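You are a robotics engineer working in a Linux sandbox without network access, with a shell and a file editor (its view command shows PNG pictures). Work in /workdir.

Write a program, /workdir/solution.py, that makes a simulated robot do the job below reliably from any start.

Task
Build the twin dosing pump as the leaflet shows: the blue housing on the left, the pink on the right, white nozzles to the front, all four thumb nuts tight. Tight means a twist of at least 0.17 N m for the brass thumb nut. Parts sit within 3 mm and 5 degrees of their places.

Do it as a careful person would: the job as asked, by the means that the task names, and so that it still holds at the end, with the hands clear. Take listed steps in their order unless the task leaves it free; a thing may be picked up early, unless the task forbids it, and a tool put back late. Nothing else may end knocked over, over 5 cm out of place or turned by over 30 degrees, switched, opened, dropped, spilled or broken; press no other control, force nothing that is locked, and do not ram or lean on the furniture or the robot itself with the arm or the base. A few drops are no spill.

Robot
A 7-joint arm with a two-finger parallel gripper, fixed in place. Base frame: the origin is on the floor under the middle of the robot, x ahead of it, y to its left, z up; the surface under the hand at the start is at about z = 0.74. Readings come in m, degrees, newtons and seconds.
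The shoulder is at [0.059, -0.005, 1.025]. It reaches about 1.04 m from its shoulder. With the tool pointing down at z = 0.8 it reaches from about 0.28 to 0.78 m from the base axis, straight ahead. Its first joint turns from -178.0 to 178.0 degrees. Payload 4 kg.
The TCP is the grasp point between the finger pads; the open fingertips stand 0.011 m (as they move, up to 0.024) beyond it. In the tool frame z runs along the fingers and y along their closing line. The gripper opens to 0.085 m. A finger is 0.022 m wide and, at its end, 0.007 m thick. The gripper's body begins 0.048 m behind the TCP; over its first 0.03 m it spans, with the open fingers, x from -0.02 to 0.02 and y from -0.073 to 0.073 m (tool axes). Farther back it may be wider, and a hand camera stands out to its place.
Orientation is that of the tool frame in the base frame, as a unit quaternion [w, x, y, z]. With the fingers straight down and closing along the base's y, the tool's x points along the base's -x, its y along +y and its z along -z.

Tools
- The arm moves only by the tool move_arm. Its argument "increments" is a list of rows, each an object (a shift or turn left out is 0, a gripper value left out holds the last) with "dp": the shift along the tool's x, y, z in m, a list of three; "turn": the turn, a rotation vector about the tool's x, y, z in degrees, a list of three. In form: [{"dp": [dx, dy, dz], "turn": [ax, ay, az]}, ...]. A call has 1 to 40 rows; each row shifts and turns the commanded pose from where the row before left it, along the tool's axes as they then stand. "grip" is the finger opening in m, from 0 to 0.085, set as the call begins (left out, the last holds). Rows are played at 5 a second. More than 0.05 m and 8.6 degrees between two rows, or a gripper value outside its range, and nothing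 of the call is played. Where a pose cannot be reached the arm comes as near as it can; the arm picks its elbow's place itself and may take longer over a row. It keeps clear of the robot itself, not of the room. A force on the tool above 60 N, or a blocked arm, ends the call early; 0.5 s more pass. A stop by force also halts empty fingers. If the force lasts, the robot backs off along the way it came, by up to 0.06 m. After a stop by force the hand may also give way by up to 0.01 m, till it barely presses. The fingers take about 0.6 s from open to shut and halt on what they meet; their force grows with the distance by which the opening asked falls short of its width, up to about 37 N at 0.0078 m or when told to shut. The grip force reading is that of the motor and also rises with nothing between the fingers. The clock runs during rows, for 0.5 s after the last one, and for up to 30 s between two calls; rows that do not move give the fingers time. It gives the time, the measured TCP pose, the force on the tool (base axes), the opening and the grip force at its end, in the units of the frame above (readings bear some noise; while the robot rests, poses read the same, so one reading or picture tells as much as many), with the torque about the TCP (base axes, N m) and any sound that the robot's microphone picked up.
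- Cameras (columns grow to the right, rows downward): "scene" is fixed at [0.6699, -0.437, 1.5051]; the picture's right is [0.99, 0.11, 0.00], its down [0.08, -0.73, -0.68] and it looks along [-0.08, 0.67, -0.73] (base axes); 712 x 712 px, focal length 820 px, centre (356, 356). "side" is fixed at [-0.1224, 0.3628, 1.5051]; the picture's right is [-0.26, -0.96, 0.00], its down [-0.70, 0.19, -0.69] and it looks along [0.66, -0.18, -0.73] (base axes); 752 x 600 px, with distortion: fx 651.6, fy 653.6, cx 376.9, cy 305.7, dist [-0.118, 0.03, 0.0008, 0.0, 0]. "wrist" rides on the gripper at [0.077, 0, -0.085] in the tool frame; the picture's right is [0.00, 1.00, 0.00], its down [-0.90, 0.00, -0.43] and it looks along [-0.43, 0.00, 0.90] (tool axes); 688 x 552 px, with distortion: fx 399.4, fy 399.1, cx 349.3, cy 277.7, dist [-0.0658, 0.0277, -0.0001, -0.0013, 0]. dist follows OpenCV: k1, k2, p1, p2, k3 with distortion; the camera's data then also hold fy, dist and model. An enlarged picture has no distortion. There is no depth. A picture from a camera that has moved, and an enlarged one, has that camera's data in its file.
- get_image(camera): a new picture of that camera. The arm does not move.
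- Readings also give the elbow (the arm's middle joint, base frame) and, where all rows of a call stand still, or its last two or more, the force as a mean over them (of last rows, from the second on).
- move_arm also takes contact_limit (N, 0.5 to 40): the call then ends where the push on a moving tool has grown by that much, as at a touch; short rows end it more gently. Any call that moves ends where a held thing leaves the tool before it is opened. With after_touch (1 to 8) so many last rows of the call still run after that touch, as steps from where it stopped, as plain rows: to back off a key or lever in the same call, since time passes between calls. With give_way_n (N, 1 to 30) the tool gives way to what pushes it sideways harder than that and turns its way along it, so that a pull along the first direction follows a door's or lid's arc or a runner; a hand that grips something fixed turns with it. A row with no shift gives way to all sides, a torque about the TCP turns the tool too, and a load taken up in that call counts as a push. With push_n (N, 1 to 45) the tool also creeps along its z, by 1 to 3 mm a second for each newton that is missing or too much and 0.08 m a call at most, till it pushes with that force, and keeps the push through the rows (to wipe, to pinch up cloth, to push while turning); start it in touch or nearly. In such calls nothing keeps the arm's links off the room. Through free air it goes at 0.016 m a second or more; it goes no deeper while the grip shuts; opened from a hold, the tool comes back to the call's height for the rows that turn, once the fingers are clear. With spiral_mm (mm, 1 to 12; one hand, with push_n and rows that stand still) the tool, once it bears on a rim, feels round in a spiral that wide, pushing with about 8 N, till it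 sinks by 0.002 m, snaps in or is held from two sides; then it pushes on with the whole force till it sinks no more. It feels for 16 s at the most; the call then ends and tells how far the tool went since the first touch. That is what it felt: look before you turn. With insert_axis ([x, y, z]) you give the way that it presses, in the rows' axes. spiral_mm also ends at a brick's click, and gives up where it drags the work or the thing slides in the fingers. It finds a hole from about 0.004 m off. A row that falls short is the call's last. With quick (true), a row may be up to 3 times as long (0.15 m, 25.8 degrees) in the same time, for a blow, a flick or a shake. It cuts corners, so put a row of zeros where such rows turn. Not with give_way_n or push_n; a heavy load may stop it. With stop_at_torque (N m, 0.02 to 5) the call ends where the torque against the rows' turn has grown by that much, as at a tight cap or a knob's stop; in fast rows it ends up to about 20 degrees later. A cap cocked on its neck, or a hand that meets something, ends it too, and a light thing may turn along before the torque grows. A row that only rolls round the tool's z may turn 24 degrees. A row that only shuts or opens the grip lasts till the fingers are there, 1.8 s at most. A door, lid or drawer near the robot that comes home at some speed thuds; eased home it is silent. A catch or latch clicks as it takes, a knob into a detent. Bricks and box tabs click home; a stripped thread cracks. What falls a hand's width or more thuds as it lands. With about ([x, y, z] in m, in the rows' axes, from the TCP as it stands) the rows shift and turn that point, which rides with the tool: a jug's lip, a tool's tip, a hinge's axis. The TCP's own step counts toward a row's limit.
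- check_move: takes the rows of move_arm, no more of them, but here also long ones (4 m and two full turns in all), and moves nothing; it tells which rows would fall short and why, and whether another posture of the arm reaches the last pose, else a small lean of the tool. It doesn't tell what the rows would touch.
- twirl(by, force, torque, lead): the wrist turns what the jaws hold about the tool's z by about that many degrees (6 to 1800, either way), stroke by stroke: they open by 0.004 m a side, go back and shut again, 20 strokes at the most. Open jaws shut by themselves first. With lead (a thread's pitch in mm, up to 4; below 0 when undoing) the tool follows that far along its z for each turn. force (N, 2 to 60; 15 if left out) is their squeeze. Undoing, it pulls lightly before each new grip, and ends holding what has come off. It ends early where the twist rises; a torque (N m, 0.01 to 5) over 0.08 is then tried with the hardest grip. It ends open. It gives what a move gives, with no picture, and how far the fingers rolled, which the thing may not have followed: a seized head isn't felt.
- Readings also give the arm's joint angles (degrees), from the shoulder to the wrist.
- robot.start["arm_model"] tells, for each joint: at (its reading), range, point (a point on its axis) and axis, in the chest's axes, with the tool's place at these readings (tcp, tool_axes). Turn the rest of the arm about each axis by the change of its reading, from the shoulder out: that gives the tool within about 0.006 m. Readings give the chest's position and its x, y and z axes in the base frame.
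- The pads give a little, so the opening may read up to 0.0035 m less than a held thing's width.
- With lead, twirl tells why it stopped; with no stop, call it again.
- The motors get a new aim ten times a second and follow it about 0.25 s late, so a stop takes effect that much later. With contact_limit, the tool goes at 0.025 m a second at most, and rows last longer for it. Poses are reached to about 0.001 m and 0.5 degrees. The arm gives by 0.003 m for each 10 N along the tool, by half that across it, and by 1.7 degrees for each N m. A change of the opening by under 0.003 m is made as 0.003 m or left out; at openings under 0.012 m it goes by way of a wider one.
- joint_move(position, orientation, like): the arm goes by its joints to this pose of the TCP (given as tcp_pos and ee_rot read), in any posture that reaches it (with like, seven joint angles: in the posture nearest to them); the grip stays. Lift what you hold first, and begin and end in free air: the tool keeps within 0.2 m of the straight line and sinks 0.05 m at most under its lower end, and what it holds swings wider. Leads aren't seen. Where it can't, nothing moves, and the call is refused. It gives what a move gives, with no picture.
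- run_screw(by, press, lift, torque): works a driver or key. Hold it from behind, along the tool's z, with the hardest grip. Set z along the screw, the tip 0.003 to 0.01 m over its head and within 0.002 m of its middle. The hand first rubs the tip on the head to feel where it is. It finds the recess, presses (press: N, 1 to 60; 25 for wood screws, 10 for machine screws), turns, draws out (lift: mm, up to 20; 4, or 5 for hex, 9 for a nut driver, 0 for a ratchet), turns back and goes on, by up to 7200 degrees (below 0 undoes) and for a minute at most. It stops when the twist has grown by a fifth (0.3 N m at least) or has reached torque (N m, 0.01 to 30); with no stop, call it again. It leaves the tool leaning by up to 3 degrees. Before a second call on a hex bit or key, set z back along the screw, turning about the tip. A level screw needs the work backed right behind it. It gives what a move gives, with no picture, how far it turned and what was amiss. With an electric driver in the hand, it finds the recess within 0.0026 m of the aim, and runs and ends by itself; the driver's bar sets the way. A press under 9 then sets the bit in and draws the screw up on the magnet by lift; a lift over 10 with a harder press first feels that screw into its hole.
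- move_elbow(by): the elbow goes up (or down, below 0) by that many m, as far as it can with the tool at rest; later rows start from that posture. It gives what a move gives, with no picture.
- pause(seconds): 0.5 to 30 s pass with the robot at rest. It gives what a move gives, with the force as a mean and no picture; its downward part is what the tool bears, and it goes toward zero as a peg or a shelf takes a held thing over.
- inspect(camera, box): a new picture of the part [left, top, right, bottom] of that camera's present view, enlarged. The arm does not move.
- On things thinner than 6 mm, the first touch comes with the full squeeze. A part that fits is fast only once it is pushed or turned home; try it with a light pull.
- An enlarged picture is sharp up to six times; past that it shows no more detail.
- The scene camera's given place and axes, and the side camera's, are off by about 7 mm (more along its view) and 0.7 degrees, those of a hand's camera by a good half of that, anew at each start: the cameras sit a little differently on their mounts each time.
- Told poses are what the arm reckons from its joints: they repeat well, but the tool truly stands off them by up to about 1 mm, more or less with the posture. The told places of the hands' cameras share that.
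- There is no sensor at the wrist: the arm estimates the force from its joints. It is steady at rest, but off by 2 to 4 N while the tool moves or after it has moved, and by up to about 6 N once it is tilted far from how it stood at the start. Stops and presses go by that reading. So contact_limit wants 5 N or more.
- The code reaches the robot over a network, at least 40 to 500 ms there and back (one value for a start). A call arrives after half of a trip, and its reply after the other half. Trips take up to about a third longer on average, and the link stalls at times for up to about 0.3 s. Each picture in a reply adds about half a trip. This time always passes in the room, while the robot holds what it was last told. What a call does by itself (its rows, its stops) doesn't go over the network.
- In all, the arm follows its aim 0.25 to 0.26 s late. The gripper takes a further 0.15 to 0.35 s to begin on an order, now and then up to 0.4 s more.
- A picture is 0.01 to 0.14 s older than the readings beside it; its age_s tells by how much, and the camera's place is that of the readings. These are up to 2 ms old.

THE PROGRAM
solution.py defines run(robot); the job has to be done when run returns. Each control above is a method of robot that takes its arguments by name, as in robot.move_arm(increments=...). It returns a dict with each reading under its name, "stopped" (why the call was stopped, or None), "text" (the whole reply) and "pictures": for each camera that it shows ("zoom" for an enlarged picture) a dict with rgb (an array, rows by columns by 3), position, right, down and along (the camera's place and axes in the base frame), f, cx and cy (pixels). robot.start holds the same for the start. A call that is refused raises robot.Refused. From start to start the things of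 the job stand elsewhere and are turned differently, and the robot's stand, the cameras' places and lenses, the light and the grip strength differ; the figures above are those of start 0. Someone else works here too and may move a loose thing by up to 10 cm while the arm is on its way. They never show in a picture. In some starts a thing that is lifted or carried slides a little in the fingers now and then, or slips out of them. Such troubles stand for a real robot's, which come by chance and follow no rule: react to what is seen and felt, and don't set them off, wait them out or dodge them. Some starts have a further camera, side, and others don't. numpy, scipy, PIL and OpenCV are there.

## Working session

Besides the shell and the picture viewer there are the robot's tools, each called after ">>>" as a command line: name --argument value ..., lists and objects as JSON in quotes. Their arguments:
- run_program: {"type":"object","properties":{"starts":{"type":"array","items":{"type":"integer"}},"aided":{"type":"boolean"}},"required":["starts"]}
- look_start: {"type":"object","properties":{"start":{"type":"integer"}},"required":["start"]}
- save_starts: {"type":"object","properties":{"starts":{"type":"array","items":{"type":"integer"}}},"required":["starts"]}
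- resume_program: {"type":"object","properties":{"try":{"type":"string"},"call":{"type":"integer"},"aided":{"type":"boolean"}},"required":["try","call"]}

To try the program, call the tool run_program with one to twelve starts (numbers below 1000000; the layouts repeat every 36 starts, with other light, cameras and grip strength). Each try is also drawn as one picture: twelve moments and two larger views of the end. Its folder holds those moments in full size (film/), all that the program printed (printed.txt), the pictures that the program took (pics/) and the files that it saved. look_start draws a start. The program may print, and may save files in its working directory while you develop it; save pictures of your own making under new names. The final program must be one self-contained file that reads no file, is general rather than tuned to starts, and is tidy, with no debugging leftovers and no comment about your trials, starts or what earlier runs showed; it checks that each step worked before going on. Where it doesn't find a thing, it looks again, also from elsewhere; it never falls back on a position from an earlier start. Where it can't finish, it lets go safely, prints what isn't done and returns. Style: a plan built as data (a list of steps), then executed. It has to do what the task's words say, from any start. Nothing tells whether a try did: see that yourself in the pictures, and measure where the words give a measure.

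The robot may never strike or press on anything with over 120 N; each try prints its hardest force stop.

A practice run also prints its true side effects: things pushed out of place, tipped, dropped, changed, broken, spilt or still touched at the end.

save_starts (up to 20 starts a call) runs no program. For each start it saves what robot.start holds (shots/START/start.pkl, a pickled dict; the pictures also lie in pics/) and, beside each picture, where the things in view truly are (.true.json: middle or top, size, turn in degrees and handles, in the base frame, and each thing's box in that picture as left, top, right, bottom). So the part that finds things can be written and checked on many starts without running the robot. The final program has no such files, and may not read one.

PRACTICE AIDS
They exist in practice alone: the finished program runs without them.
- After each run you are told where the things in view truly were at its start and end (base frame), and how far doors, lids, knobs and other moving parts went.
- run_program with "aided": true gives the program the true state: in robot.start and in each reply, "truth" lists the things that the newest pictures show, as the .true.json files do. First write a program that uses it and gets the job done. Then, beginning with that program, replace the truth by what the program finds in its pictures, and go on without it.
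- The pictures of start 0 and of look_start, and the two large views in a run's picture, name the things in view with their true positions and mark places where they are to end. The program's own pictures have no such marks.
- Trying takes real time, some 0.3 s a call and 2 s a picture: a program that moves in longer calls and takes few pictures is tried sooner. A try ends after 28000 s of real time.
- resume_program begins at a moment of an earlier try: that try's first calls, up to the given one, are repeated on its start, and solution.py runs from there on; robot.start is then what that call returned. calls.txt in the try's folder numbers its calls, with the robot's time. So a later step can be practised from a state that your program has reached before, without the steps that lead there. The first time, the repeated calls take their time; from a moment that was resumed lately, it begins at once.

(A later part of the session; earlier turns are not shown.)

```bash
cd /workdir/dev; cat p5_bench.py p2_parts.py
```

```text
# ---------------------------------------------------------------- what is where

class Bench:
    def __init__(self):
        self.table = TABLE_Z
        self.drive = None    # its pose
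        self.built = {}      # for each step done, the pose of its part on the drive
        self.loose = []
        self.trays = []      # their poses
        self.leaflet = None  # its pose
        self.spots = []      # places where a part may be set down, if there is room

    def floor(self, point):
        """The point, dropped onto the table or into the tray that lies under it."""
        inside = any((np.abs(place(inverse(tray), point)[:2]) < TRAY * MM).all() for tray in self.trays)
        return np.append(point[:2], self.table + inside * TRAY_FLOOR * MM)

    def on_table(self, pose):
        return frame([*pose[:2, 3], self.table], yaw=yaw_of(pose))

    def things(self):
        on_drive = [Thing(step.kind, self.drive @ pose) for step, pose in self.built.items()]
        return [Thing(DRIVE, self.drive)] + on_drive + self.loose

    def covers(self, spot):
        """Whether the spot is in the work area: ahead of the robot, near the drive and short of the leaflet."""
        short = self.leaflet is None or place(inverse(self.leaflet), spot)[1] < 0
        return short and spot[0] > 0.05 and apart(spot, self.drive[:3, 3]) < 0.6

    def overlapped(self, thing):
        """The known loose parts in whose place the thing stands."""
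        return [other for other in self.loose
                if apart(thing.position, other.position) < 0.8 * (thing.kind.rings[-1] + other.kind.rings[-1]) * MM]

    def is_news(self, thing):
        """Whether the thing stands where nothing else is known to, or is a known part that has been shifted."""
        if (np.abs(place(inverse(self.drive), thing.position)[:2]) / MM < BODY + 0.5 * thing.kind.rings[-1]).all():
            return False
        return all(other.kind is thing.kind and apart(thing.position, other.position) > 8 * MM
                   for other in self.overlapped(thing))

    def enter(self, thing):
        """Notes a loose part, or the new place of one that has been shifted."""
        shifted = self.overlapped(thing)
        if shifted:
            shifted[0].pose = thing.pose
        else:
            self.loose.append(thing)

    def is_known(self, thing, view):
        """Whether a known part of its kind shows at the same place in the view."""
        size = 0.7 * thing.kind.extent / MM * view.scale(thing.middle)
        return any(np.linalg.norm(view.project(other.middle) - view.project(thing.middle)) < size
                   for other in self.things() if other.kind is thing.kind)

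    def contact(self, points, margin):
        """The share of the points that lie in the floor or in a known thing, these being grown by margin (m)."""
        inside = points[:, 2] < self.floor(points.mean(0))[2] + margin
        solids = [(thing.kind.bulk, thing.pose) for thing in self.things()]
        for shape, pose in solids + [(TRAY_SHAPE, tray) for tray in self.trays]:
            local = place(inverse(pose), points)
            inside |= shape.hides(local, local + 1e-6, margin)
        return inside.mean()

    def bears(self, thing):
        """Whether the thing could lie like that: it rests on something, and is not sunk into anything."""
        return (self.contact(place(thing.pose, thing.kind.bulk.skin()), 3 * MM) > 0
                and self.contact(place(thing.pose, thing.kind.shape.skin()), -3 * MM) < 0.1)

    def is_standing(self, thing):
        return lean_of(thing.pose) < 5 and abs(thing.position - self.floor(thing.position))[2] < 2.5 * MM

    def is_seated(self, pose, step):
        """Whether a part at that pose is in the step's seat. A nut may be anywhere on its thread."""
        error = offset(pose, self.seat(step))
        if step.kind is NUT:
            error[2] -= np.clip(error[2], 0, THREAD - NUT_SEAT)
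        return np.linalg.norm(error[:3]) < 2.8 and lean_of(pose) < 5

    def tiles(self, view):
        """The middles of tiles on the floor and on the drive that cover what the view shows."""
        eye, along, steps = view.pose[:3, 3], view.pose[:3, 2], TILE * np.arange(-4, 5)
        middle = eye + along * (self.table - eye[2]) / along[2]
        spots = [self.floor(middle + shift) for shift in lattice(steps, steps, [0])]
        spots += list(place(self.drive, lattice((-SHAFT_X, SHAFT_X), [0], (DECK, 82, NUT_SEAT))))
        return [spot for spot in spots if view.shows(spot[None]) and np.linalg.norm(spot - eye) < 0.5]

    def obstacles(self, near, without=None, within=0.22):
        clouds = [place(thing.pose, thing.kind.bulk.skin()) for thing in self.things() if thing is not without]
        clouds += [place(tray, TRAY_SHAPE.skin()) for tray in self.trays]
        points = np.vstack(clouds if self.leaflet is None else clouds + [place(self.leaflet, LEAFLET)])
        return points[(apart(points, near) < within) & (points[:, 2] > near[2] - 8 * MM)]

    def blockers(self, thing):
        """What may hide the thing from the camera."""
        return [(other.kind.shape, other.pose, MM) for other in self.things()
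                if other is not thing and apart(thing.position, other.position) < 0.08 + other.kind.radius * MM]

    def parts(self, without=()):
        """What is on the drive, as one shape."""
        shape = Shape()
        for step, pose in self.built.items():
            if step not in without:
                shape.add(step.kind.shape, pose)
        return shape

    def assembly(self, without=()):
        shape = self.parts(without)
        shape.add(DRIVE.shape, np.eye(4))
        return shape

    def group(self, step):
        """The step and those built on it, and their parts as one shape in the frame of the first."""
        steps, shape = [other for other in self.built if step in (other, other.base)], Shape()
        for other in steps:
            shape.add(other.kind.shape, inverse(self.built[step]) @ self.built[other])
        return steps, shape

    def topmost(self):
        """The steps of the uppermost large part on each side of the drive."""
        return [step for step in self.built if step.kind.radius > 20][-2:]

    def top_rings(self):
        """The level and the radii of the topmost large circles on the drive's left and on its right."""
        rings = [DRIVE.rings] * 2
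        for step in self.topmost():
            x, _, z = self.built[step][:3, 3] / MM
            rings[int(x > 0)] = (z + step.kind.rings[0], *step.kind.rings[1:])
        return rings

    def seat(self, step):
        base = self.drive if step.base is None else self.drive @ self.built[step.base]
        return base @ frame(np.array(step.spot) * MM)

    def free_spot(self, kind, hand):
        """A place with room for a part of that kind, in easy reach."""
        def cost(spot):
            room = apart(self.obstacles(spot + 9 * MM * UP), spot).min(initial=1) / MM - kind.radius
            outside = self.floor(spot)[2] == self.table
            return crowding(room / 12) + 20 * abs(apart(spot, hand.shoulder) - 0.52) + outside * kind.radius / 4
        return frame(self.floor(min(self.spots, key=cost)))


# ---------------------------------------------------------------- choosing how to hold a part

TILTS = (0, 6, -6, 12, -12, 18, -18, 24, 30, 36, 42, 48)
SHIFTS = (0, 3, -3, 6, -6)
STRAY_TILTS = range(-48, 61, 6)
TWIRL_TWIST, STRAY_ROLL, LEAN_COST = 90.0, 80.0, 0.4
HEADROOM = 0.06      # from this far above a hold, the hand goes down by feel
Hold = namedtuple("Hold", "tool width cost")
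Landing = namedtuple("Landing", "yaw drop cost")


def crowding(gap):
    """The cost of passing things with that gap (mm)."""
    return 0.5 * max(0.0, 5 - gap) ** 2 if gap > 0 else 60 - 20 * gap


def regrip_cost(kind):
    """The cost of setting a part down and taking it anew."""
    return 9.0 if kind is NUT else 40.0


def tilt_for_upright(held):
    """The tilt of the tool at which a part with that pose in it stands upright."""
    return float(np.degrees(np.arctan2(held[0, 2], -held[2, 2])))


class Planner:
    def __init__(self, bench, hand):
        self.bench, self.hand = bench, hand
        self.snags = []      # tool poses at which something has failed in this step

    def awkwardness(self, tool, best_twist=0.0, most_roll=55.0):
        """The cost of that pose of the tool to the arm. Poses like those that have failed cost more."""
        if not all(self.hand.reaches(raised(tool, height)) for height in (0, HEADROOM)):
            return np.inf
        twist, (roll, bend) = self.hand.twist(tool), self.hand.wrist(tool)
        if abs(twist) + roll > 170 or roll > most_roll or bend < 6:
            return np.inf
        failures = sum(apart(snag[:3, 3], tool[:3, 3]) < 0.03 and abs(snag[:3, 1] @ tool[:3, 1]) > 0.9
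                       and snag[:3, 2] @ tool[:3, 2] > 0.96 for snag in self.snags)
        strain = max(0, abs(twist) + roll - 135) + max(0, roll - 25, 16 - bend)
        return 0.01 * abs(twist - best_twist) + 0.1 * strain + 6 * failures

    # ---- parts that stand upright

    def holds(self, thing):
        kind = thing.kind
        for direction, width in kind.grips:
            headings = np.arange(0, 360, 15) if direction is None else np.array([-90, 90]) + direction
            for heading, tilt, shift in product(headings + yaw_of(thing.pose), TILTS, SHIFTS):
                axes = pointing(heading, tilt)
                level = max(kind.tip, kind.ledge + 1.5 + 11 * np.sin(np.radians(abs(tilt))))
                tips = thing.position + MM * (level * UP + shift * np.cross(UP, axes[:, 1]))
                tool = frame(tips - fingertip(width) * MM * axes[:, 2], axes)
                yield Hold(tool, width, 0.12 * abs(tilt) + 0.5 * abs(shift) + self.awkwardness(tool))

    def mounting(self, step, held, width, points):
        """The best way to bring the held part to its seat. A roller may be let go above it, to slide down its pin."""
        kind, seat = step.kind, self.bench.seat(step)
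        off_axis = lean_of(held.pose) < 176 or np.linalg.norm(held.position[:2]) > 2.5 * MM
        if kind is NUT and off_axis:
            return Landing(0, 0, np.inf)
        options = []
        for yaw, drop in product(np.arange(0, 360, kind.period if kind.period > 45 else 15),
                                 (0, 4, 7, 10.5) if kind is ROLLER else (0,)):
            tool = seat @ frame(drop * MM * UP, yaw=yaw) @ inverse(held.pose)
            options.append((tool, Landing(yaw, drop, 0.3 * drop + self.awkwardness(tool, TWIRL_TWIST * (kind is NUT)))))
        best = Landing(0, 0, np.inf)
        for tool, landing in sorted(options, key=lambda option: option[1].cost):
            if landing.cost < best.cost:
                cost = landing.cost + crowding(clearance(tool, width + 4, width, points))
                best = min(best, landing._replace(cost=cost), key=lambda each: each.cost)
        return best

    def hold(self, thing, step):
        """The best way to take the thing so that it can be mounted."""
        around = self.bench.obstacles(thing.position, thing)
        at_seat = self.bench.obstacles(self.bench.seat(step)[:3, 3])
        best, landings = Hold(None, 0, np.inf), {}
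        for tool, width, cost in sorted(self.holds(thing), key=lambda hold: hold.cost):
            if cost >= best.cost:
                break
            cost += crowding(clearance(tool, width + 8, width, around))
            if cost < best.cost:
                held = Thing(thing.kind, inverse(tool) @ thing.pose)
                period = thing.kind.period if thing.kind.period > 45 else 1
                key = *np.round(held.position, 4), round(heading_of(inverse(held.pose))) % period
                if key not in landings:
                    landings[key] = min(self.mounting(step, held, width, at_seat).cost, regrip_cost(thing.kind))
                if cost + landings[key] < best.cost and self.hand.can_travel(tool, CLEAR_Z):
                    best = Hold(tool, width, cost + landings[key])
        if best.tool is None:
            raise Trouble(f"the {thing.kind.name} is out of reach")
        return best

    # ---- parts that lie anyhow

    def stray_holds(self, thing):
        """The closing line crosses the part's axis and is about level; the hand tilts about it."""
        level_direction = np.degrees(np.arctan2(-thing.pose[2, 0], thing.pose[2, 1]))
        for direction, width, low, high in thing.kind.girths:
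            for angle in np.arange(0, 360, 20) + level_direction if direction is None else (direction, direction + 180):
                closing = thing.pose[:3, :3] @ turn([0, 0, angle])[:, 0]
                if abs(closing[2]) > 0.65:
                    continue
                ahead = np.cross(UP, closing) / np.linalg.norm(closing[:2])
                for tilt in STRAY_TILTS:
                    axes = np.column_stack([ahead, closing, np.cross(ahead, closing)]) @ turn([0, tilt, 0])
                    for level, shift, depth in product(spaced(low + 1.8, high - 1.8, 4), (-7, -3.5, 0, 3.5, 7), (3, 8)):
                        pad = axes @ [shift, 0, fingertip(width) - depth]
                        tool = frame(place(thing.pose, level * MM * UP) - pad * MM, axes)
                        margin = 0.3 * abs(shift) - 0.5 * depth + 4 + 0.3 * abs(level - (low + high) / 2)
                        yield Hold(tool, width, 0.04 * abs(tilt) + 10 * abs(closing[2]) + margin)

    @staticmethod
    def release(held, width):
        """How the tool stands over a spot on the floor to let go of a part as upright as can be, and the cost."""
        best, wanted = Hold(None, width, np.inf), tilt_for_upright(held.pose)
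        for tilt in sorted([np.clip(wanted, -55, 70), *range(-55, 71, 5)], key=lambda tilt: abs(wrap(tilt - wanted))):
            cost = LEAN_COST * abs(wrap(tilt - wanted))
            if cost < best.cost:
                tool = frame(rotation=pointing(0, tilt))
                part = Thing(held.kind, tool @ held.pose)
                bottom = held.kind.bulk.lowest(part.pose)
                fall = max(0.0, bottom - hand_bottom(tool, width + 10, width) + 1.2 * MM)
                tool[:3, 3] = -part.middle[0], -part.middle[1], fall - bottom
                cost += 0.04 * abs(tilt) + 0.25 * (fall / MM) ** 2
                best = min(best, Hold(tool, width, cost), key=lambda each: each.cost)
        return best

    def setting_down(self, held, width):
        """The pose of the tool at which the held part is set down on a free spot."""
        spot, over = self.bench.free_spot(held.kind, self.hand), self.release(held, width).tool
        points = self.bench.obstacles(spot[:3, 3] + 9 * MM * UP, within=0.33)
        # A part that is left on its side lies across the arm, where the hand can lean either way.
        across = 0.1 * (lean_of(over @ held.pose) > 45)
        tools = [pose @ over for pose in spun(spot, range(0, 360, 15))]
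        costs = [self.awkwardness(tool, most_roll=STRAY_ROLL) + across * abs(abs(self.hand.twist(tool)) - 90)
                 + crowding(clearance(tool, width + 10, width, points)) for tool in tools]
        for index in np.argsort(costs)[:6]:
            if self.hand.can_travel(tools[index], CLEAR_Z):
                return tools[index]
        raise Trouble(f"there is no place to set down the {held.kind.name}")

    def stray_hold(self, thing):
        """The best way to take a part that lies anyhow, so that it can be set down more upright."""
        kind, floor = thing.kind, self.bench.floor(thing.position)
        floor[2] = max(floor[2], kind.bulk.lowest(thing.pose) - MM)
        around = self.bench.obstacles(floor + 9 * MM * UP, within=0.33)
        body = np.vstack([place(pose, kind.bulk.skin()) for pose in spun(thing.pose, (0, 180))])
        options = []
        for hold in self.stray_holds(thing):
            if hand_bottom(hold.tool, hold.width + 10, hold.width) > floor[2] + 1.2 * MM:
                held = Thing(kind, inverse(hold.tool) @ thing.pose)
                wanted = tilt_for_upright(held.pose)
                options.append((hold.cost + LEAN_COST * max(0, wanted - 70, -55 - wanted), hold, held))
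        best = Hold(None, 0, np.inf)
        for least, (tool, width, cost), held in sorted(options, key=lambda option: option[0]):
            if least >= best.cost:
                break
            cost += self.awkwardness(tool, most_roll=STRAY_ROLL)
            if cost < best.cost:
                cost += self.release(held, width).cost
            if cost < best.cost and clearance(tool, width + 10, width + 4, body) > 0.5:
                cost += crowding(clearance(tool, width + 10, width, around))
                if cost < best.cost and self.hand.can_travel(tool, CLEAR_Z):
                    best = Hold(tool, width, cost)
        if best.tool is None:
            raise DeadEnd(f"the {kind.name} lies out of reach")
        return best


# ---------------------------------------------------------------- the parts (sizes in mm)

TABLE_Z, CLEAR_Z, LEAFLET_LEAN = 0.74, 0.875, 58.0
TRAY, TRAY_FLOOR, RIM = np.array([130.0, 135.0]), 4.0, 14.0
DECK, DISC, SHAFT_TOP, THREAD, STUD_TOP = 53.0, 57.0, 69.2, 108.2, 112.0
BODY, SHAFT_X, STUD, PIN_CIRCLE, PITCH = np.array([112.5, 52.5]), 56.0, 28.5, 18.0, 1.0
ROTOR_TOP, PIN_TOP, PLATE_TOP = 7.9, 31.0, 48.7
NUT_SEAT = DECK + PLATE_TOP
PINS = PIN_CIRCLE * np.array([[1, 0], [-1, 0], [0, 1], [0, -1]])


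def drive_shape():
    """The labelled front faces -y."""
    shape = Shape()
    shape.box([0, 0, DECK / 2], [*BODY, DECK / 2])
    for x in (-SHAFT_X, SHAFT_X):
        shape.circle(x, 0, DISC, 25, 40, 1)
        shape.circle(x, 0, 54.5, 27, 48, -1)
        shape.cylinder(x, 0, DECK, DISC, 25)
        shape.rectangle(x, 0, SHAFT_TOP, 3.45, 3.45, 4, 1)
        shape.box([x, 0, SHAFT_TOP - 6], [3.5, 3.5, 6])
        for corner in (-STUD, STUD):
            shape.circle(x + corner, corner, STUD_TOP, 1.52, 12)
            shape.cylinder(x + corner, corner, DECK, 99.5, 4.2)
            shape.cylinder(x + corner, corner, 103, STUD_TOP - 1, 2.5, 6)
    return shape


def rotor_shape(underside):
    shape = Shape()
    if underside:
        shape.rectangle(0, 0, 0, 4.35, 4.35, 4)
    shape.circle(0, 0, ROTOR_TOP, 25, 64)
    shape.circle(0, 0, 0, 25, 48)
    shape.cylinder(0, 0, 0, ROTOR_TOP, 25)
    shape.rectangle(0, 0, ROTOR_TOP, 4.35, 4.35, 4)
    for x, y in PINS:
        shape.circle(x, y, PIN_TOP, 1.52, 12)
        shape.cylinder(x, y, ROTOR_TOP, 24, 2.5, 5)
        shape.cylinder(x, y, 24, PIN_TOP - 1, 2.5, 4)
    return shape


def roller_shape(underside):
    shape = Shape()
    for z in (0, 16) if underside else (16,):
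        shape.circle(0, 0, z, 2.92, 24)
    shape.circle(0, 0, 16, 7, 40)
    shape.circle(0, 0, 0, 7, 32)
    shape.cylinder(0, 0, 0, 16, 7, 6)
    return shape


def cage_shape(underside):
    shape = Shape()
    shape.circle(0, 0, 4.7, 24, 64)
    shape.circle(0, 0, 0, 24, 48)
    shape.cylinder(0, 0, 0, 4.7, 24)
    shape.cylinder(0, 0, 4.7, 14.5, 7.45, 3)
    for (x, y), z in product(PINS, (0, 4.7) if underside else (4.7,)):
        shape.circle(x, y, z, 2.97, 16)
    return shape


def housing_shape(underside):
    """The nozzles point to -y. The lid is clear, so it hides nothing."""
    shape = Shape()
    for z, r in product((0, 45) if underside else (45,), (27.3, 30.95)):
        shape.circle(0, 0, z, r, 56)
    shape.cylinder(0, 0, 0, 45, 30.95, 12 * underside)
    shape.rectangle(0, 0, PLATE_TOP, 36.8, 36.8, 12)
    for corner in (-STUD, STUD):
        shape.circle(corner, corner, PLATE_TOP, 3.28, 16)
    shape.box([0, 0, 55], [14, 6, 6.4], -45)
    shape.rectangle(0, 0, 61.5, 13.7, 5.8, 7, 0, -45, 0.2)
    return shape


def housing_bulk():
    shape = housing_shape(False)
    shape.box([0, 0, PLATE_TOP / 2], [37, 37, PLATE_TOP / 2])
    for x in (-15, 15):
        shape.box([x, -37, 13], [5, 10, 13])
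    return shape


def nut_shape(underside):
    shape = Shape()
    angles, radii = np.radians(np.arange(0, 360, 10)), np.tile([12.5, 11.7], 18)
    teeth = np.stack([radii * np.cos(angles), radii * np.sin(angles)], 1)
    shape.circle(0, 0, 13, 2.8, 32, -1)
    shape.polygon(teeth, 13, 2, margin=0.33)
    shape.cylinder(0, 0, 4, 13, 11.7)
    shape.cylinder(0, 0, 0, 4, 6.5)
    if underside:
        shape.circle(0, 0, 0, 2.8, 32, -1)
        shape.circle(0, 0, 0, 6.5, 32)
        shape.polygon(teeth, 4, 2, margin=0.33)
        for (x, y), z in product(teeth[::2], (6, 8.5, 11)):
            shape.edge(np.array([[x, y, z]]), UP, np.array([x, y, 0]) / 12.5, 0)
    return shape


def tray_shape():
    shape = Shape()
    shape.rectangle(0, 0, RIM, *TRAY, 24, 1, margin=0.06)
    shape.rectangle(0, 0, RIM, *(TRAY - 3), 24, -1, margin=0.06)
    for side in (-1, 1):
        shape.box([side * (TRAY[0] - 1.5), 0, RIM / 2], [2, TRAY[1], RIM / 2])
        shape.box([0, side * (TRAY[1] - 1.5), RIM / 2], [TRAY[0], 2, RIM / 2])
    return shape


@dataclass(eq=False)
class Kind:
    name: str
    model: Callable      # makes its shape, with or without the edges that show only from below
    radius: float
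    height: float
    period: float        # it looks the same after this turn; 0 if it is round
    rings: tuple         # the level of its most telling circles, then their radii
    grips: tuple = ()    # the closing direction (None for any) and the width of each way to hold it upright
    tip: float = 0.0     # the level of the fingertips on it
    ledge: float = 0.0   # the level of what lies under the fingertips
    girths: tuple = ()   # the closing direction, the width and the span of levels of each way to hold it at all
    patch: tuple = (0, 0)  # the radius and level of a circle that shows its colour
    tint: tuple = ()     # the ranges of log(red / green) and log(green / blue) there
    bulk: Shape = None

    def __post_init__(self):
        self.shape, self.allround = self.model(False), self.model(True)
        self.core, self.bulk = self.allround.core(), self.bulk or self.shape
        self.middle = self.height / 2 * MM * UP
        self.extent = np.linalg.norm(self.bulk.skin() - self.middle, axis=1).max()


DRIVE = Kind("drive", lambda underside: drive_shape(), 115, STUD_TOP, 180, (54.5, 27))
ROTOR = Kind("rotor", rotor_shape, 25, PIN_TOP, 90, (ROTOR_TOP, 25), ((None, 50),), 1.5,
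             girths=((None, 50, 0, ROTOR_TOP),), patch=(11, ROTOR_TOP), tint=((-0.2, 0.14), (-0.3, 0.14)))
ROLLER = Kind("roller", roller_shape, 7, 16, 0, (16, 2.9, 7), ((None, 14),), 7,
              girths=((None, 14, 0, 16),), patch=(5, 16), tint=((-0.15, 0.15), (-0.2, 0.25)))
CAGE = Kind("roller cage", cage_shape, 24, 15, 90, (4.7, 24), ((None, 14.9),), 8, 4.7,
            girths=((None, 48, 0, 4.7), (None, 14.9, 6, 14)), patch=(12, 4.7), tint=((0.15, 1.2), (0.03, 1.6)))
BLUE = Kind("blue housing", housing_shape, 52, 62, 360, (45, 27.3, 31), ((45, 11.8), (-45, 27.4)), 50.5, PLATE_TOP,
            girths=((0, 73.6, 45, PLATE_TOP), (90, 73.6, 45, PLATE_TOP), (45, 11.8, 52, 61), (-45, 27.4, 52, 61)),
            patch=(3, 62), tint=((-1.2, -0.1), (-1.3, -0.2)), bulk=housing_bulk())
PINK = replace(BLUE, name="pink housing", tint=((0.08, 0.9), (-0.7, -0.05)))
NUT = Kind("thumb nut", nut_shape, 12.5, 13, 20, (13, 2.8, 12.1), ((None, 24.6),), 4.5, girths=((None, 24.6, 4, 13),))
PARTS = (BLUE, PINK, CAGE, ROTOR, ROLLER, NUT)
TRAY_SHAPE = tray_shape()
LEAFLET = lattice(spaced(-250, 250, 10), spaced(0, 310, 10), [10])


@dataclass(eq=False)
class Thing:
    kind: Kind
    pose: np.ndarray

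    @property
    def position(self):
        return self.pose[:3, 3]

    @property
    def middle(self):
        return place(self.pose, self.kind.middle)


# ---------------------------------------------------------------- the plan

@dataclass(eq=False)
class Step:
    """A part goes to the spot (mm) on the part of an earlier step, or on the drive if base is None."""
    name: str
    kind: Kind
    base: "Step"
    spot: tuple
    entry: float       # how high above its seat it meets what guides it


def make_plan():
    sides = (("left", -SHAFT_X, BLUE), ("right", SHAFT_X, PINK))
    rotors = [Step(f"{side} rotor", ROTOR, None, (x, 0, DISC), SHAFT_TOP - DISC) for side, x, _ in sides]
    rollers = [Step(f"roller {i + 1} of the {rotor.name}", ROLLER, rotor, (*pin, ROTOR_TOP), PIN_TOP - ROTOR_TOP)
               for rotor in rotors for i, pin in enumerate(PINS)]
    level = ROTOR_TOP + ROLLER.height
    cages = [Step(f"cage of the {rotor.name}", CAGE, rotor, (0, 0, level), PIN_TOP - level) for rotor in rotors]
    housings = [Step(kind.name, kind, None, (x, 0, DECK), 33) for _, x, kind in sides]
    nuts = [Step(f"{row} thumb nut on the {side}", NUT, None, (x + y, y, NUT_SEAT), STUD_TOP - NUT_SEAT)
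            for side, x, _ in sides for row, y in (("front", -STUD), ("back", STUD))]
    return rotors + rollers + cages + housings + nuts


PLAN = make_plan()
```

```bash
cd /workdir/dev; cat p3_hand.py; cat p4_eyes.py
```

```text
# ---------------------------------------------------------------- the hand

FLIP = np.diag([1.0, -1.0, -1.0])
WIDE_OPEN = 85.0


def fingertip(opening):
    """How far (mm) the fingertips stand beyond the TCP at that opening (mm)."""
    return 24.1 - 57 + np.sqrt(57 ** 2 - (opening / 2 - 6) ** 2)


def finger_blocks(opening, closing_to):
    """A finger as blocks (mm): half its width along x, then its span along y and along z."""
    inner, half, tip = closing_to / 2, opening / 2, fingertip(closing_to)
    return [(11, inner, half + 7, tip - 38, tip),
            (7.5, inner + 6, half + 14, tip - 40, tip - 6.4),
            (14.5, inner + 1, half + 15, tip - 60, tip - 39),
            (14.5, inner + 1, half + 32, tip - 62, tip - 45),
            (18, 0, half + 44, tip - 80, tip - 58)]


def finger_shape(opening):
    """What the fingers hide from the camera."""
    shape = Shape()
    for side, (x, near, far, top, bottom) in product((-1, 1), finger_blocks(opening, opening)):
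        shape.box([0, side * (near + far) / 2, (top + bottom) / 2], [x, (far - near) / 2, (bottom - top) / 2])
    return shape


@cache
def hand_blocks(opening, closing_to):
    """The low and high corners (mm) of blocks that fill half the hand as it goes from one opening to the other."""
    half, tip = opening / 2, fingertip(closing_to)
    webs = [(7.5, half, half + out, tip - 46, tip - up) for out, up in ((18, 13), (23, 23), (28, 34))]
    blocks = [(-x, x, *rest) for x, *rest in finger_blocks(opening, closing_to) + webs]
    blocks += [(-20, 20, 0, 65 + 0.2 * half, -100, tip - 70), (-55, 99, 0, 18, -125, -80),
               (-42, 42, 0, 45, -330, -96), (0, 80, 0, 46, -176, -130)]
    return np.array(blocks, np.float32).reshape(-1, 3, 2).transpose(2, 0, 1)


def hand_bottom(tool, opening, closing_to):
    """The level of the hand's lowest corner, with a margin for all that lies behind the fingers."""
    low, high = hand_blocks(opening, closing_to)
    up = np.array([tool[2, 0], -abs(tool[2, 1]), tool[2, 2]])
    return float(tool[2, 3] + (np.minimum(low * up, high * up).sum(1) - 6 * (high[:, 2] < -40)).min() * MM)


def clearance(tool, opening, closing_to, points):
    """How far (mm) the points are from the hand while its fingers go from one opening to the other."""
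    low, high = hand_blocks(opening, closing_to)
    points = points[points[:, 2] > hand_bottom(tool, opening, closing_to) - 1.2 * MM]
    local = (place(inverse(tool), points) / MM).astype(np.float32)
    local[:, 1] = np.abs(local[:, 1])
    out = np.maximum(low - local[:, None], local[:, None] - high)
    return float((np.linalg.norm(np.maximum(out, 0), axis=2) + np.minimum(out.max(2), 0)).min(initial=99))


def pointing(heading, tilt=0.0):
    """Fingers down and the camera's side towards heading; tilt swings the fingers that way."""
    return turn([0, 0, heading]) @ FLIP @ turn([0, tilt, 0])


def heading_of(pose):
    return float(np.degrees(np.arctan2(pose[0, 1], -pose[1, 1])))


def raised(pose, height):
    return frame(pose[:3, 3] + height * UP, pose[:3, :3])


class Hand:
    """Moves the tool to poses, and keeps track of the pose that the arm was last told to take."""

    def __init__(self, robot):
        self.robot = robot
        model, chest = robot.start["arm_model"], np.array(robot.start["chest position"])
        joints = np.array(model["point"])
        self.shoulder = chest + [*joints[0, :2], joints[1, 2]]
        self.length = np.linalg.norm(joints[5] - model["tcp"])
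        self.upper, self.lower = np.linalg.norm(joints[[3, 5]] - joints[[1, 3]], axis=1)
        self.span = [abs(self.upper + self.lower * np.exp(1j * np.radians(bend))) for bend in (141, 20)]
        self.skew, self.skews = np.zeros(3), []
        self.resume(robot.start)

    def read(self, reply):
        w, x, y, z = reply["ee_rot"]
        self.reply, self.joints = reply, reply["joint angles"]
        self.pose = frame(np.array(reply["tcp_pos"]) + self.skew, Rotation.from_quat([x, y, z, w]).as_matrix())
        self.opening = reply["grip_width"] / MM
        return reply

    def learn(self, pose):
        """The tool scatters a little about its aim, so each reading betters the estimate of that aim."""
        error = offset(pose, self.aim)
        for part, limit in ((slice(0, 3), 2.0), (slice(3, 6), 1.0)):
            if np.abs(error[part]).max() > limit:
                self.doubt[part] += 1.0
        gain = self.doubt / (self.doubt + np.repeat([0.08, 0.05], 3))
        self.aim, self.doubt = nudged(self.aim, gain * error), (1 - gain) * self.doubt

    def align(self, tool):
        """The camera's told place is a little off the tool's; the hand takes on the camera's reckoning."""
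        self.skews = self.skews[-6:] + [tool[:3, 3] - self.pose[:3, 3] + self.skew]
        shift = np.median(self.skews, 0) - self.skew
        self.skew += shift
        self.pose[:3, 3] += shift
        self.aim = frame(self.aim[:3, 3] + shift, self.aim[:3, :3])

    def resume(self, reply):
        """Takes up the pose at which a call that steers by itself has left the tool."""
        self.read(reply)
        self.aim, self.doubt = self.pose.copy(), np.full(6, 0.3)
        return reply

    def bearing(self, point):
        return float(np.degrees(np.arctan2(point[1] - self.shoulder[1], point[0] - self.shoulder[0])))

    def around(self, bearing, distance, z):
        return np.append(self.shoulder[:2] + turn([0, 0, bearing])[:2, 0] * distance, z)

    def twist(self, pose, near=0.0):
        """The tool's heading against the arm's, which is about what the last joint reads."""
        return near + wrap(heading_of(pose) - self.bearing(pose[:3, 3]) - near)

    def stretch(self, pose):
        """From the shoulder to the wrist at that pose."""
        return pose[:3, 3] - self.length * pose[:3, 2] - self.shoulder

    def reaches(self, pose):
        return self.span[0] <= np.linalg.norm(self.stretch(pose)) <= self.span[1]

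    def wrist(self, pose):
        """The sizes of the fifth and sixth joints' angles at that pose, with the elbow up."""
        arm = self.stretch(pose)
        length, level = np.linalg.norm(arm), np.linalg.norm(arm[:2])
        droop = np.arccos(np.clip((length ** 2 + self.lower ** 2 - self.upper ** 2) / (2 * length * self.lower), -1, 1))
        side = np.cross(UP, arm) / level
        hinge = np.cross(turn(np.degrees(droop) * side) @ arm / length, pose[:3, 2])
        size = max(np.linalg.norm(hinge), 1e-6)
        return np.degrees([np.arccos(np.clip(hinge @ side / size, -1, 1)), np.arcsin(min(size, 1))])

    def within_reach(self, pose):
        """The pose, moved towards the robot or away from it as far as the arm needs."""
        arm = self.stretch(pose)
        length = np.clip(np.linalg.norm(arm), *self.span)
        level = np.sqrt(max(length ** 2 - arm[2] ** 2, 0.01))
        return frame(pose[:3, 3] + np.append(arm[:2] * (level / np.linalg.norm(arm[:2]) - 1), 0), pose[:3, :3])

    def line(self, start, end, step, angle=8.0):
        change = offset(end, start)
        count = int(max(1, np.ceil(np.linalg.norm(change[:3]) * MM / step),
                        np.ceil(np.linalg.norm(change[3:]) / angle)))
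        return [nudged(start, change * (i + 1) / count) for i in range(count)]

    def follow(self, poses, grip=None, **limits):
        """Plays the poses as rows. Returns why the call stopped, or None."""
        for first in range(0, len(poses), 40):
            rows, aim = rows_through(self.aim, poses[first:first + 40])
            way = np.repeat(np.linalg.norm([[row["dp"], row["turn"]] for row in rows], axis=2).sum(0) / [MM, 1], 3)
            if grip is not None:
                limits["grip"] = float(np.clip(grip, 0, WIDE_OPEN)) * MM
            start = self.aim
            reply = self.read(self.robot.move_arm(increments=rows, **limits))
            if reply["stopped"]:
                trail = [start] + poses[first:first + 40]
                self.aim = nearest_on(trail, self.pose[:3, 3])
                self.doubt += np.repeat([0.05, 0.005], 3)
            else:
                self.aim = aim
                self.doubt += (way * np.repeat([0.002, 0.001], 3)) ** 2 + np.repeat([0.002, 0.0005], 3)
            self.learn(self.pose)
            if reply["stopped"]:
                return reply["stopped"]
        return None

    def run(self, poses, grip=None):
        """Plays rows that are to meet nothing. If the arm is held up all the same, it goes back as it came."""
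        start = self.aim
        stopped = self.follow(poses, grip)
        if stopped:
            raise Trouble("a move was stopped: " + stopped)
        error = offset(self.pose, poses[-1])
        if np.linalg.norm(error[:3]) > 8 or np.linalg.norm(error[3:]) > 3:
            self.aim = poses[-1]
            self.follow(poses[::-1] + [start])
            raise Trouble("the arm was held up")

    def go(self, pose, grip=None, step=0.03):
        self.run(self.line(self.aim, pose, step) + [pose], grip)

    def feel(self, pose, force, step=1.5 * MM):
        """Goes straight to the pose unless it meets something; returns the way left to go, in mm."""
        self.follow(self.line(self.aim, pose, step, 2.0), contact_limit=force)
        return float(np.linalg.norm(self.pose[:3, 3] - pose[:3, 3]) / MM)

    def approach(self, pose, force=10):
        """Goes gently to a pose among other things, which it is not to touch."""
        if self.feel(pose, force, 2.5 * MM) > 2.5:
            raise Trouble("the hand met something on its way down")

    def work_in(self):
        """Presses down and feels round in a spiral, until what is held sinks onto its guide."""
        self.resume(self.robot.move_arm(increments=[{}] * 3, push_n=10, spiral_mm=3,
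                                        insert_axis=(-self.pose[2, :3]).tolist()))

    def set_grip(self, opening):
        self.follow([self.aim], opening)
        self.follow([self.aim])
        return self.opening

    def route(self, goal, level):
        """Poses that rise to the level, cross over with the wrist inside its range, and come down to the goal."""
        start = self.aim
        ends = [self.within_reach(raised(pose, max(0.0, level - pose[2, 3]))) for pose in (start, goal)]
        headings = [self.twist(start, self.joints[6]) + self.bearing(start[:3, 3]),
                    self.twist(goal) + self.bearing(goal[:3, 3])]
        keys = [np.hstack([pose[:3, 3], heading, turn_of(pointing(heading).T @ pose[:3, :3])])
                for heading, pose in zip(headings, ends)]
        if max(np.linalg.norm(key[4:]) for key in keys) > 40:
            keys[1:1] = [np.append(key[:4], np.zeros(3)) for key in keys]
        way = [ends[0]]
        for a, b in zip(keys, keys[1:]):
            length, swing = np.linalg.norm((b - a)[:3]), abs(b[3] - a[3]) + np.linalg.norm((b - a)[4:])
            for key in np.linspace(a, b, int(np.ceil(max(1, length / 0.03, swing / 8))) + 1)[1:]:
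                way.append(self.within_reach(frame(key[:3], pointing(key[3]) @ turn(key[4:]))))
        poses = []
        for a, b in zip([start] + way, way + [goal]):
            poses += self.line(a, b, 0.035, 8.3)
        return poses + [goal]

    def travel(self, goal, level, grip=None):
        self.run(self.route(goal, level), grip)

    def can_travel(self, goal, level):
        poses = self.route(goal, level)
        rows, _ = rows_through(self.aim, poses[::-(len(poses) // 40 + 1)][::-1])
        return "fall short" not in self.robot.check_move(increments=rows)["text"]

    def rise(self, level):
        """Goes straight up to the level, and inwards as far as its reach demands."""
        above = self.within_reach(raised(self.aim, max(0.0, level - self.aim[2, 3])))
        low = raised(self.aim, np.clip(level - self.aim[2, 3], 0, 0.04))
        self.follow(self.line(self.aim, low, 0.01) + self.line(low, above, 0.02) + [above])

    def unwind(self):
        """If the arm has drifted into an odd posture, it goes high up and takes the usual one."""
        _, shoulder, elbow, _, forearm, wrist, last = self.joints
        if shoulder < -15 or abs(elbow) > 75 or abs(forearm) > 75 or wrist < 0 or abs(last) > 172:
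            self.rise(1.1)
            bearing = self.bearing(self.aim[:3, 3])
            x, y, z, w = Rotation.from_matrix(pointing(bearing)).as_quat().tolist()
            try:
                self.resume(self.robot.joint_move(position=self.around(bearing, 0.45, 1.12).tolist(),
                                                  orientation=[w, x, y, z], like=[bearing, 15, 0, 70, 0, 95, 0]))
            except self.robot.Refused:
                self.resume(self.robot.move_elbow(by=0.3))


def rows_through(aim, poses):
    """The rows that lead from aim through the poses, and the aim that they end at."""
    rows = []
    for pose in poses:
        shift = np.round(place(inverse(aim), pose[:3, 3]), 4)
        swing = np.round(turn_of(aim[:3, :3].T @ pose[:3, :3]), 2)
        rows.append({"dp": shift.tolist(), "turn": swing.tolist()})
        aim = aim @ frame(shift, turn(swing))
    return rows, aim


def nearest_on(trail, point):
    """The pose along the trail of poses that lies nearest to the point."""
    spots = []
    for a, b in zip(trail, trail[1:]):
        step = b[:3, 3] - a[:3, 3]
        share = np.clip((point - a[:3, 3]) @ step / max(step @ step, 1e-12), 0, 1)
        spots.append(nudged(a, share * offset(b, a)))
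    return min(spots, key=lambda pose: np.linalg.norm(pose[:3, 3] - point))


# ---------------------------------------------------------------- the wrist camera

MOUNT = frame([0.077, 0, -0.085], turn([0, -25.5, 0]) @ turn([0, 0, 90]))
SIGHT = np.array([-0.3, 0, 0.95])


def calibrate(sightings, correction):
    """Works out how the camera sits on its mount, from fits of the drive made at several stations.

    A sighting is the corrected camera pose with the fit made from it. Returns the new correction,
    the drive's pose, and how badly each sighting agrees with them (1 is as expected).
    """
    first = sightings[0][1].pose
    drive = frame([*first[:2, 3], TABLE_Z], yaw=yaw_of(first))
    prior = np.diag(np.array([4, 4, 6, 0.5, 0.5, 0.5, 100, 100, 0.8, 0.1, 0.1, 100]) ** -2.0)
    matrix, pull, equations = prior.copy(), prior @ np.append(offset(correction, np.eye(4)), np.zeros(6)), []
    for camera, found in sightings:
        axes = camera[:3, :3]
        lever = np.cross(axes.T, (found.pose[:3, 3] - camera[:3, 3]) / MM).T * np.pi / 180
        sway = np.block([[axes, lever], [np.zeros((3, 3)), axes]])
        weight = np.linalg.inv(4 * found.doubt + sway @ np.diag(np.repeat([0.25, 0.05], 3) ** 2) @ sway.T)
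        slopes, error = np.hstack([sway, -np.eye(6)]), offset(found.pose, drive)
        matrix += slopes.T @ weight @ slopes
        pull += slopes.T @ weight @ error
        equations.append((slopes, error, weight))
    step = -np.linalg.solve(matrix, pull)
    misfits = [np.sqrt((e + s @ step) @ w @ (e + s @ step) / 6) for s, e, w in equations]
    return correction @ nudged(np.eye(4), step[:6]), nudged(drive, step[6:]), misfits


def locate(kind, pose, views, slack, swing=0.0, rise=1.0):
    """Fits a thing that stands upright within slack (mm) and swing (degrees) of the pose."""
    grain = max(0.7, slack / 7)
    steps = spaced(-slack, slack, grain)
    angles = spaced(-swing, swing, np.degrees(1.5 * grain / kind.radius)) if kind.period else [0]
    start = seek(kind.shape, spun(pose, angles), views[-1:], lattice(steps, steps, [0]), grain)
    reaches = [reach for reach in (6, 3) if reach < 3 * grain] + [1.5, 0.8, 0.4]
    return fit(kind.shape, start, views, (slack, slack, rise, 0.2, 0.2, swing + 1), reaches, pose)


def locate_held(kind, view, grasp):
    """Fits the part in the fingers. It is near grasp, unless it has slid, swung or spun between the pads."""
    pose, axes = view.tool @ grasp, view.tool[:3, :3]

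    def settle(poses, along_x, along_z):
        start = seek(kind.shape, poses, [view], lattice(along_x, [0], along_z) @ axes.T, 0.7)
        return fit(kind.shape, start, [view], (2, 1, 2, 1, 4, 2), axes=axes)

    found = settle([pose], [0], [0])
    if found.share > 0.7:
        return found
    pads = view.tool @ frame([0, 0, 0.018])
    swings = [pads @ frame(rotation=turn([0, swing, 0])) @ inverse(pads) @ pose for swing in range(-9, 10, 3)]
    fits, near = [settle(swings, spaced(-7, 7, 0.7), spaced(-4, 8, 0.7))], spaced(-2, 2, 0.7)
    if kind.period > 45:
        fits += [settle(spun(start, range(-16, 17, 2)), near, near) for start in (pose, fits[0].pose)]
    slid = max(fits, key=merit)
    return slid if merit(slid) > merit(found) + 0.12 * found.count else found


def ring_places(view, level, radii, count):
    """Where the view shows circles of these radii (mm) on that level, the best first."""
    eye, along = view.pose[:3, 3], view.pose[:3, 2]
    if view.layout is None:
        distance = (TABLE_Z - eye[2]) / along[2]
        view.layout = Layout([view], eye + distance * along, 1.1 * distance, TABLE_Z, distance / 380)
    gain = (eye[2] - TABLE_Z) / (eye[2] - level)
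    normals = np.tile(np.exp(2j * np.pi * np.arange(90) / 90), len(radii))
    response = view.layout.response(np.repeat(radii, 90) * MM * gain * normals, normals)
    return [eye[:2] + (xy - eye[:2]) / gain for xy, _ in view.layout.peaks(response, 8 * MM, 0.22, count)]


def has_tint(kind, colours):
    ratios, limits = -np.diff(colours), np.reshape(kind.tint, (-1, 2))
    return not kind.tint or ((limits[:, 0] < ratios) & (ratios < limits[:, 1])).all(-1)


def has_colour(kind, pose, view):
    (radius, level), angles = kind.patch, np.radians(np.arange(22.5, 360, 45))
    points = np.column_stack([radius * np.cos(angles), radius * np.sin(angles), np.full(8, level)]) * MM
    return has_tint(kind, view.colour(place(pose, points)))


def detect(view, kind):
    """Where the view may show things of that kind standing on the table or in a tray, the likeliest first."""
    z, fits = TABLE_Z + TRAY_FLOOR * MM / 2, []
    near = lattice((-1.5, 0, 1.5), (-1.5, 0, 1.5), [0])
    for xy in ring_places(view, z + kind.rings[0] * MM, kind.rings[1:], 14 if kind.radius < 20 else 4):
        pose = frame([*xy, z])
        if has_colour(kind, pose, view):
            pose = seek(kind.shape, spun(pose, np.arange(0, min(kind.period, 180) or 1, 4)), [view], near, 1.5)
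            fits.append(fit(kind.shape, pose, [view], (3, 3, 3, 0.2, 0.2, 5), (3, 1.5, 0.8)))
    least = 0.5 * sum(map(len, kind.shape.edges))
    return [found.pose for found in sorted(fits, key=lambda found: -found.share)
            if found.share > 0.35 and found.count > least]


def nozzle_evidence(view, pose):
    """Positive if white nozzles show where a housing at that pose has them, negative if they don't."""
    eye, evidence = view.pose[:3, 3], 0.0
    for x in (-15, 15):
        line = lattice([x], np.linspace(-45, -39, 5), [21])
        points = place(pose, line)
        if view.shows(points) and not BLUE.shape.hides(line, place(inverse(pose), eye), 2 * MM).any():
            across = np.cross(pose[:3, 1], points[2] - eye)
            blue = {step: view.colour(points + step * MM * across / np.linalg.norm(across))[2]
                    for step in (-7, -5, -1.5, 0, 1.5, 5, 7)}
            flank = max(min(blue[-7], blue[-5]), min(blue[5], blue[7]))
            evidence += np.clip(max(blue[-1.5], blue[0], blue[1.5]) - flank - 0.12, -0.15, 0.3)
    return evidence


def facing(view, pose):
    """Positive if the housing faces as the pose says, negative if it faces the other way."""
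    return nozzle_evidence(view, pose) - nozzle_evidence(view, pose @ frame(yaw=180))


def label_contrast(view, drive):
    """How much redder the face at -y is on its right than on its left. The front has a blue and a pink label."""
    colours = [np.median([view.colour(place(drive, lattice([side * x], [-BODY[1]], (26, 31, 36, 41))))
                          for x in range(16, 100, 5)], 0) for side in (-1, 1)]
    return float((colours[1] - colours[0]) @ [1, 0, -1])


def detect_drive(view, shape, rings):
    """The best fit of the drive that the view offers, or None. rings are the top circles of its two sides."""
    fits = []
    for a, b in product(*(ring_places(view, TABLE_Z + ring[0] * MM, ring[1:], 6) for ring in rings)):
        if abs(np.linalg.norm(b - a) / MM - 2 * SHAFT_X) < 8:
            pose = frame([*(a + b) / 2, TABLE_Z], yaw=np.degrees(np.arctan2(*(b - a)[::-1])))
            fits.append(fit(shape, pose, [view], (5, 5, 8, 0.5, 0.5, 3), (3, 1.5, 0.8)))
    return max((found for found in fits if found.share > 0.38), key=lambda found: found.share, default=None)


def detect_trays(views, middle):
    layout = Layout(views, middle, 0.6, TABLE_Z + RIM * MM, 2.5 * MM)
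    score, yaws = layout.best_turns(np.vstack(TRAY_SHAPE.edges), np.arange(0, 180, 1.5))
    fits = [fit(TRAY_SHAPE, frame([*xy, TABLE_Z], yaw=yaws[index]), views, (4, 4, 0.5, 0.1, 0.1, 2), (4, 2, 1))
            for xy, index in layout.peaks(score, 0.12, 0.45, 4)]
    return [found.pose for found in fits if found.share > 0.3]


def detect_leaflet(views, trays, robot):
    """The pose of the leaflet, which leans back from a straight foot behind the two trays, or None."""
    left, right = sorted((tray[:3, 3] for tray in trays), key=lambda at: np.arctan2(*(at - robot)[1::-1]))[::-1]
    row = frame((left + right) / 2, yaw=np.degrees(np.arctan2(*(right - left)[1::-1])))
    layout = Layout(views, place(row, [0, 0.2, 0]), 0.35, TABLE_Z, 2.5 * MM)
    foot = Shape()
    foot.edge(lattice(spaced(-190, 190, 4), [0], [0]) / MM, [1, 0, 0], [0, 1, 0], 0)
    score, yaws = layout.best_turns(foot.edges[0], yaw_of(row) + np.arange(-12, 13, 1))
    for xy, index in layout.peaks(score, 0.04, 0.4, 10):
        if place(inverse(row), [*xy, 0])[1] > (TRAY[1] + 10) * MM:
            return frame([*xy, TABLE_Z], turn([0, 0, yaws[index]]) @ turn([LEAFLET_LEAN, 0, 0]))
    return None


class Eyes:
    """Takes pictures with the wrist camera."""

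    def __init__(self, robot, hand):
        self.robot, self.hand = robot, hand
        self.correction = np.eye(4)
        self.lens = View(robot.start["pictures"]["wrist"])

    def view(self, picture):
        view = View(picture, self.correction)
        view.tool = view.told @ inverse(MOUNT)
        view.blockers.append((finger_shape(self.hand.opening), view.tool, 1.2 * MM))
        self.hand.align(view.tool)
        return view

    def whole(self):
        return self.view(self.robot.get_image(camera="wrist")["pictures"]["wrist"])

    def station(self, point, heading, tilt, distance):
        """A pose of the tool from which the camera sees the point, clear of the fingers, at that distance."""
        axes = pointing(heading, tilt)
        return self.hand.within_reach(frame(point - axes @ (distance * SIGHT + MOUNT[:3, 3]), axes))

    def close_up(self, point, radius):
        """An enlarged view of what lies within radius (mm) of the point."""
        lens = self.lens
        lens.pose = self.hand.pose @ MOUNT @ self.correction
        half = np.clip(2 * radius * lens.scale(point) / lens.size[1], 1 / 6, 0.95) * lens.size / 2
        middle = np.clip(lens.project(point), half + 1, lens.size - half - 1)
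        box = np.round([*(middle - half), *(middle + half)], 1).tolist()
        return self.view(self.robot.inspect(camera="wrist", box=box)["pictures"]["zoom"])
```

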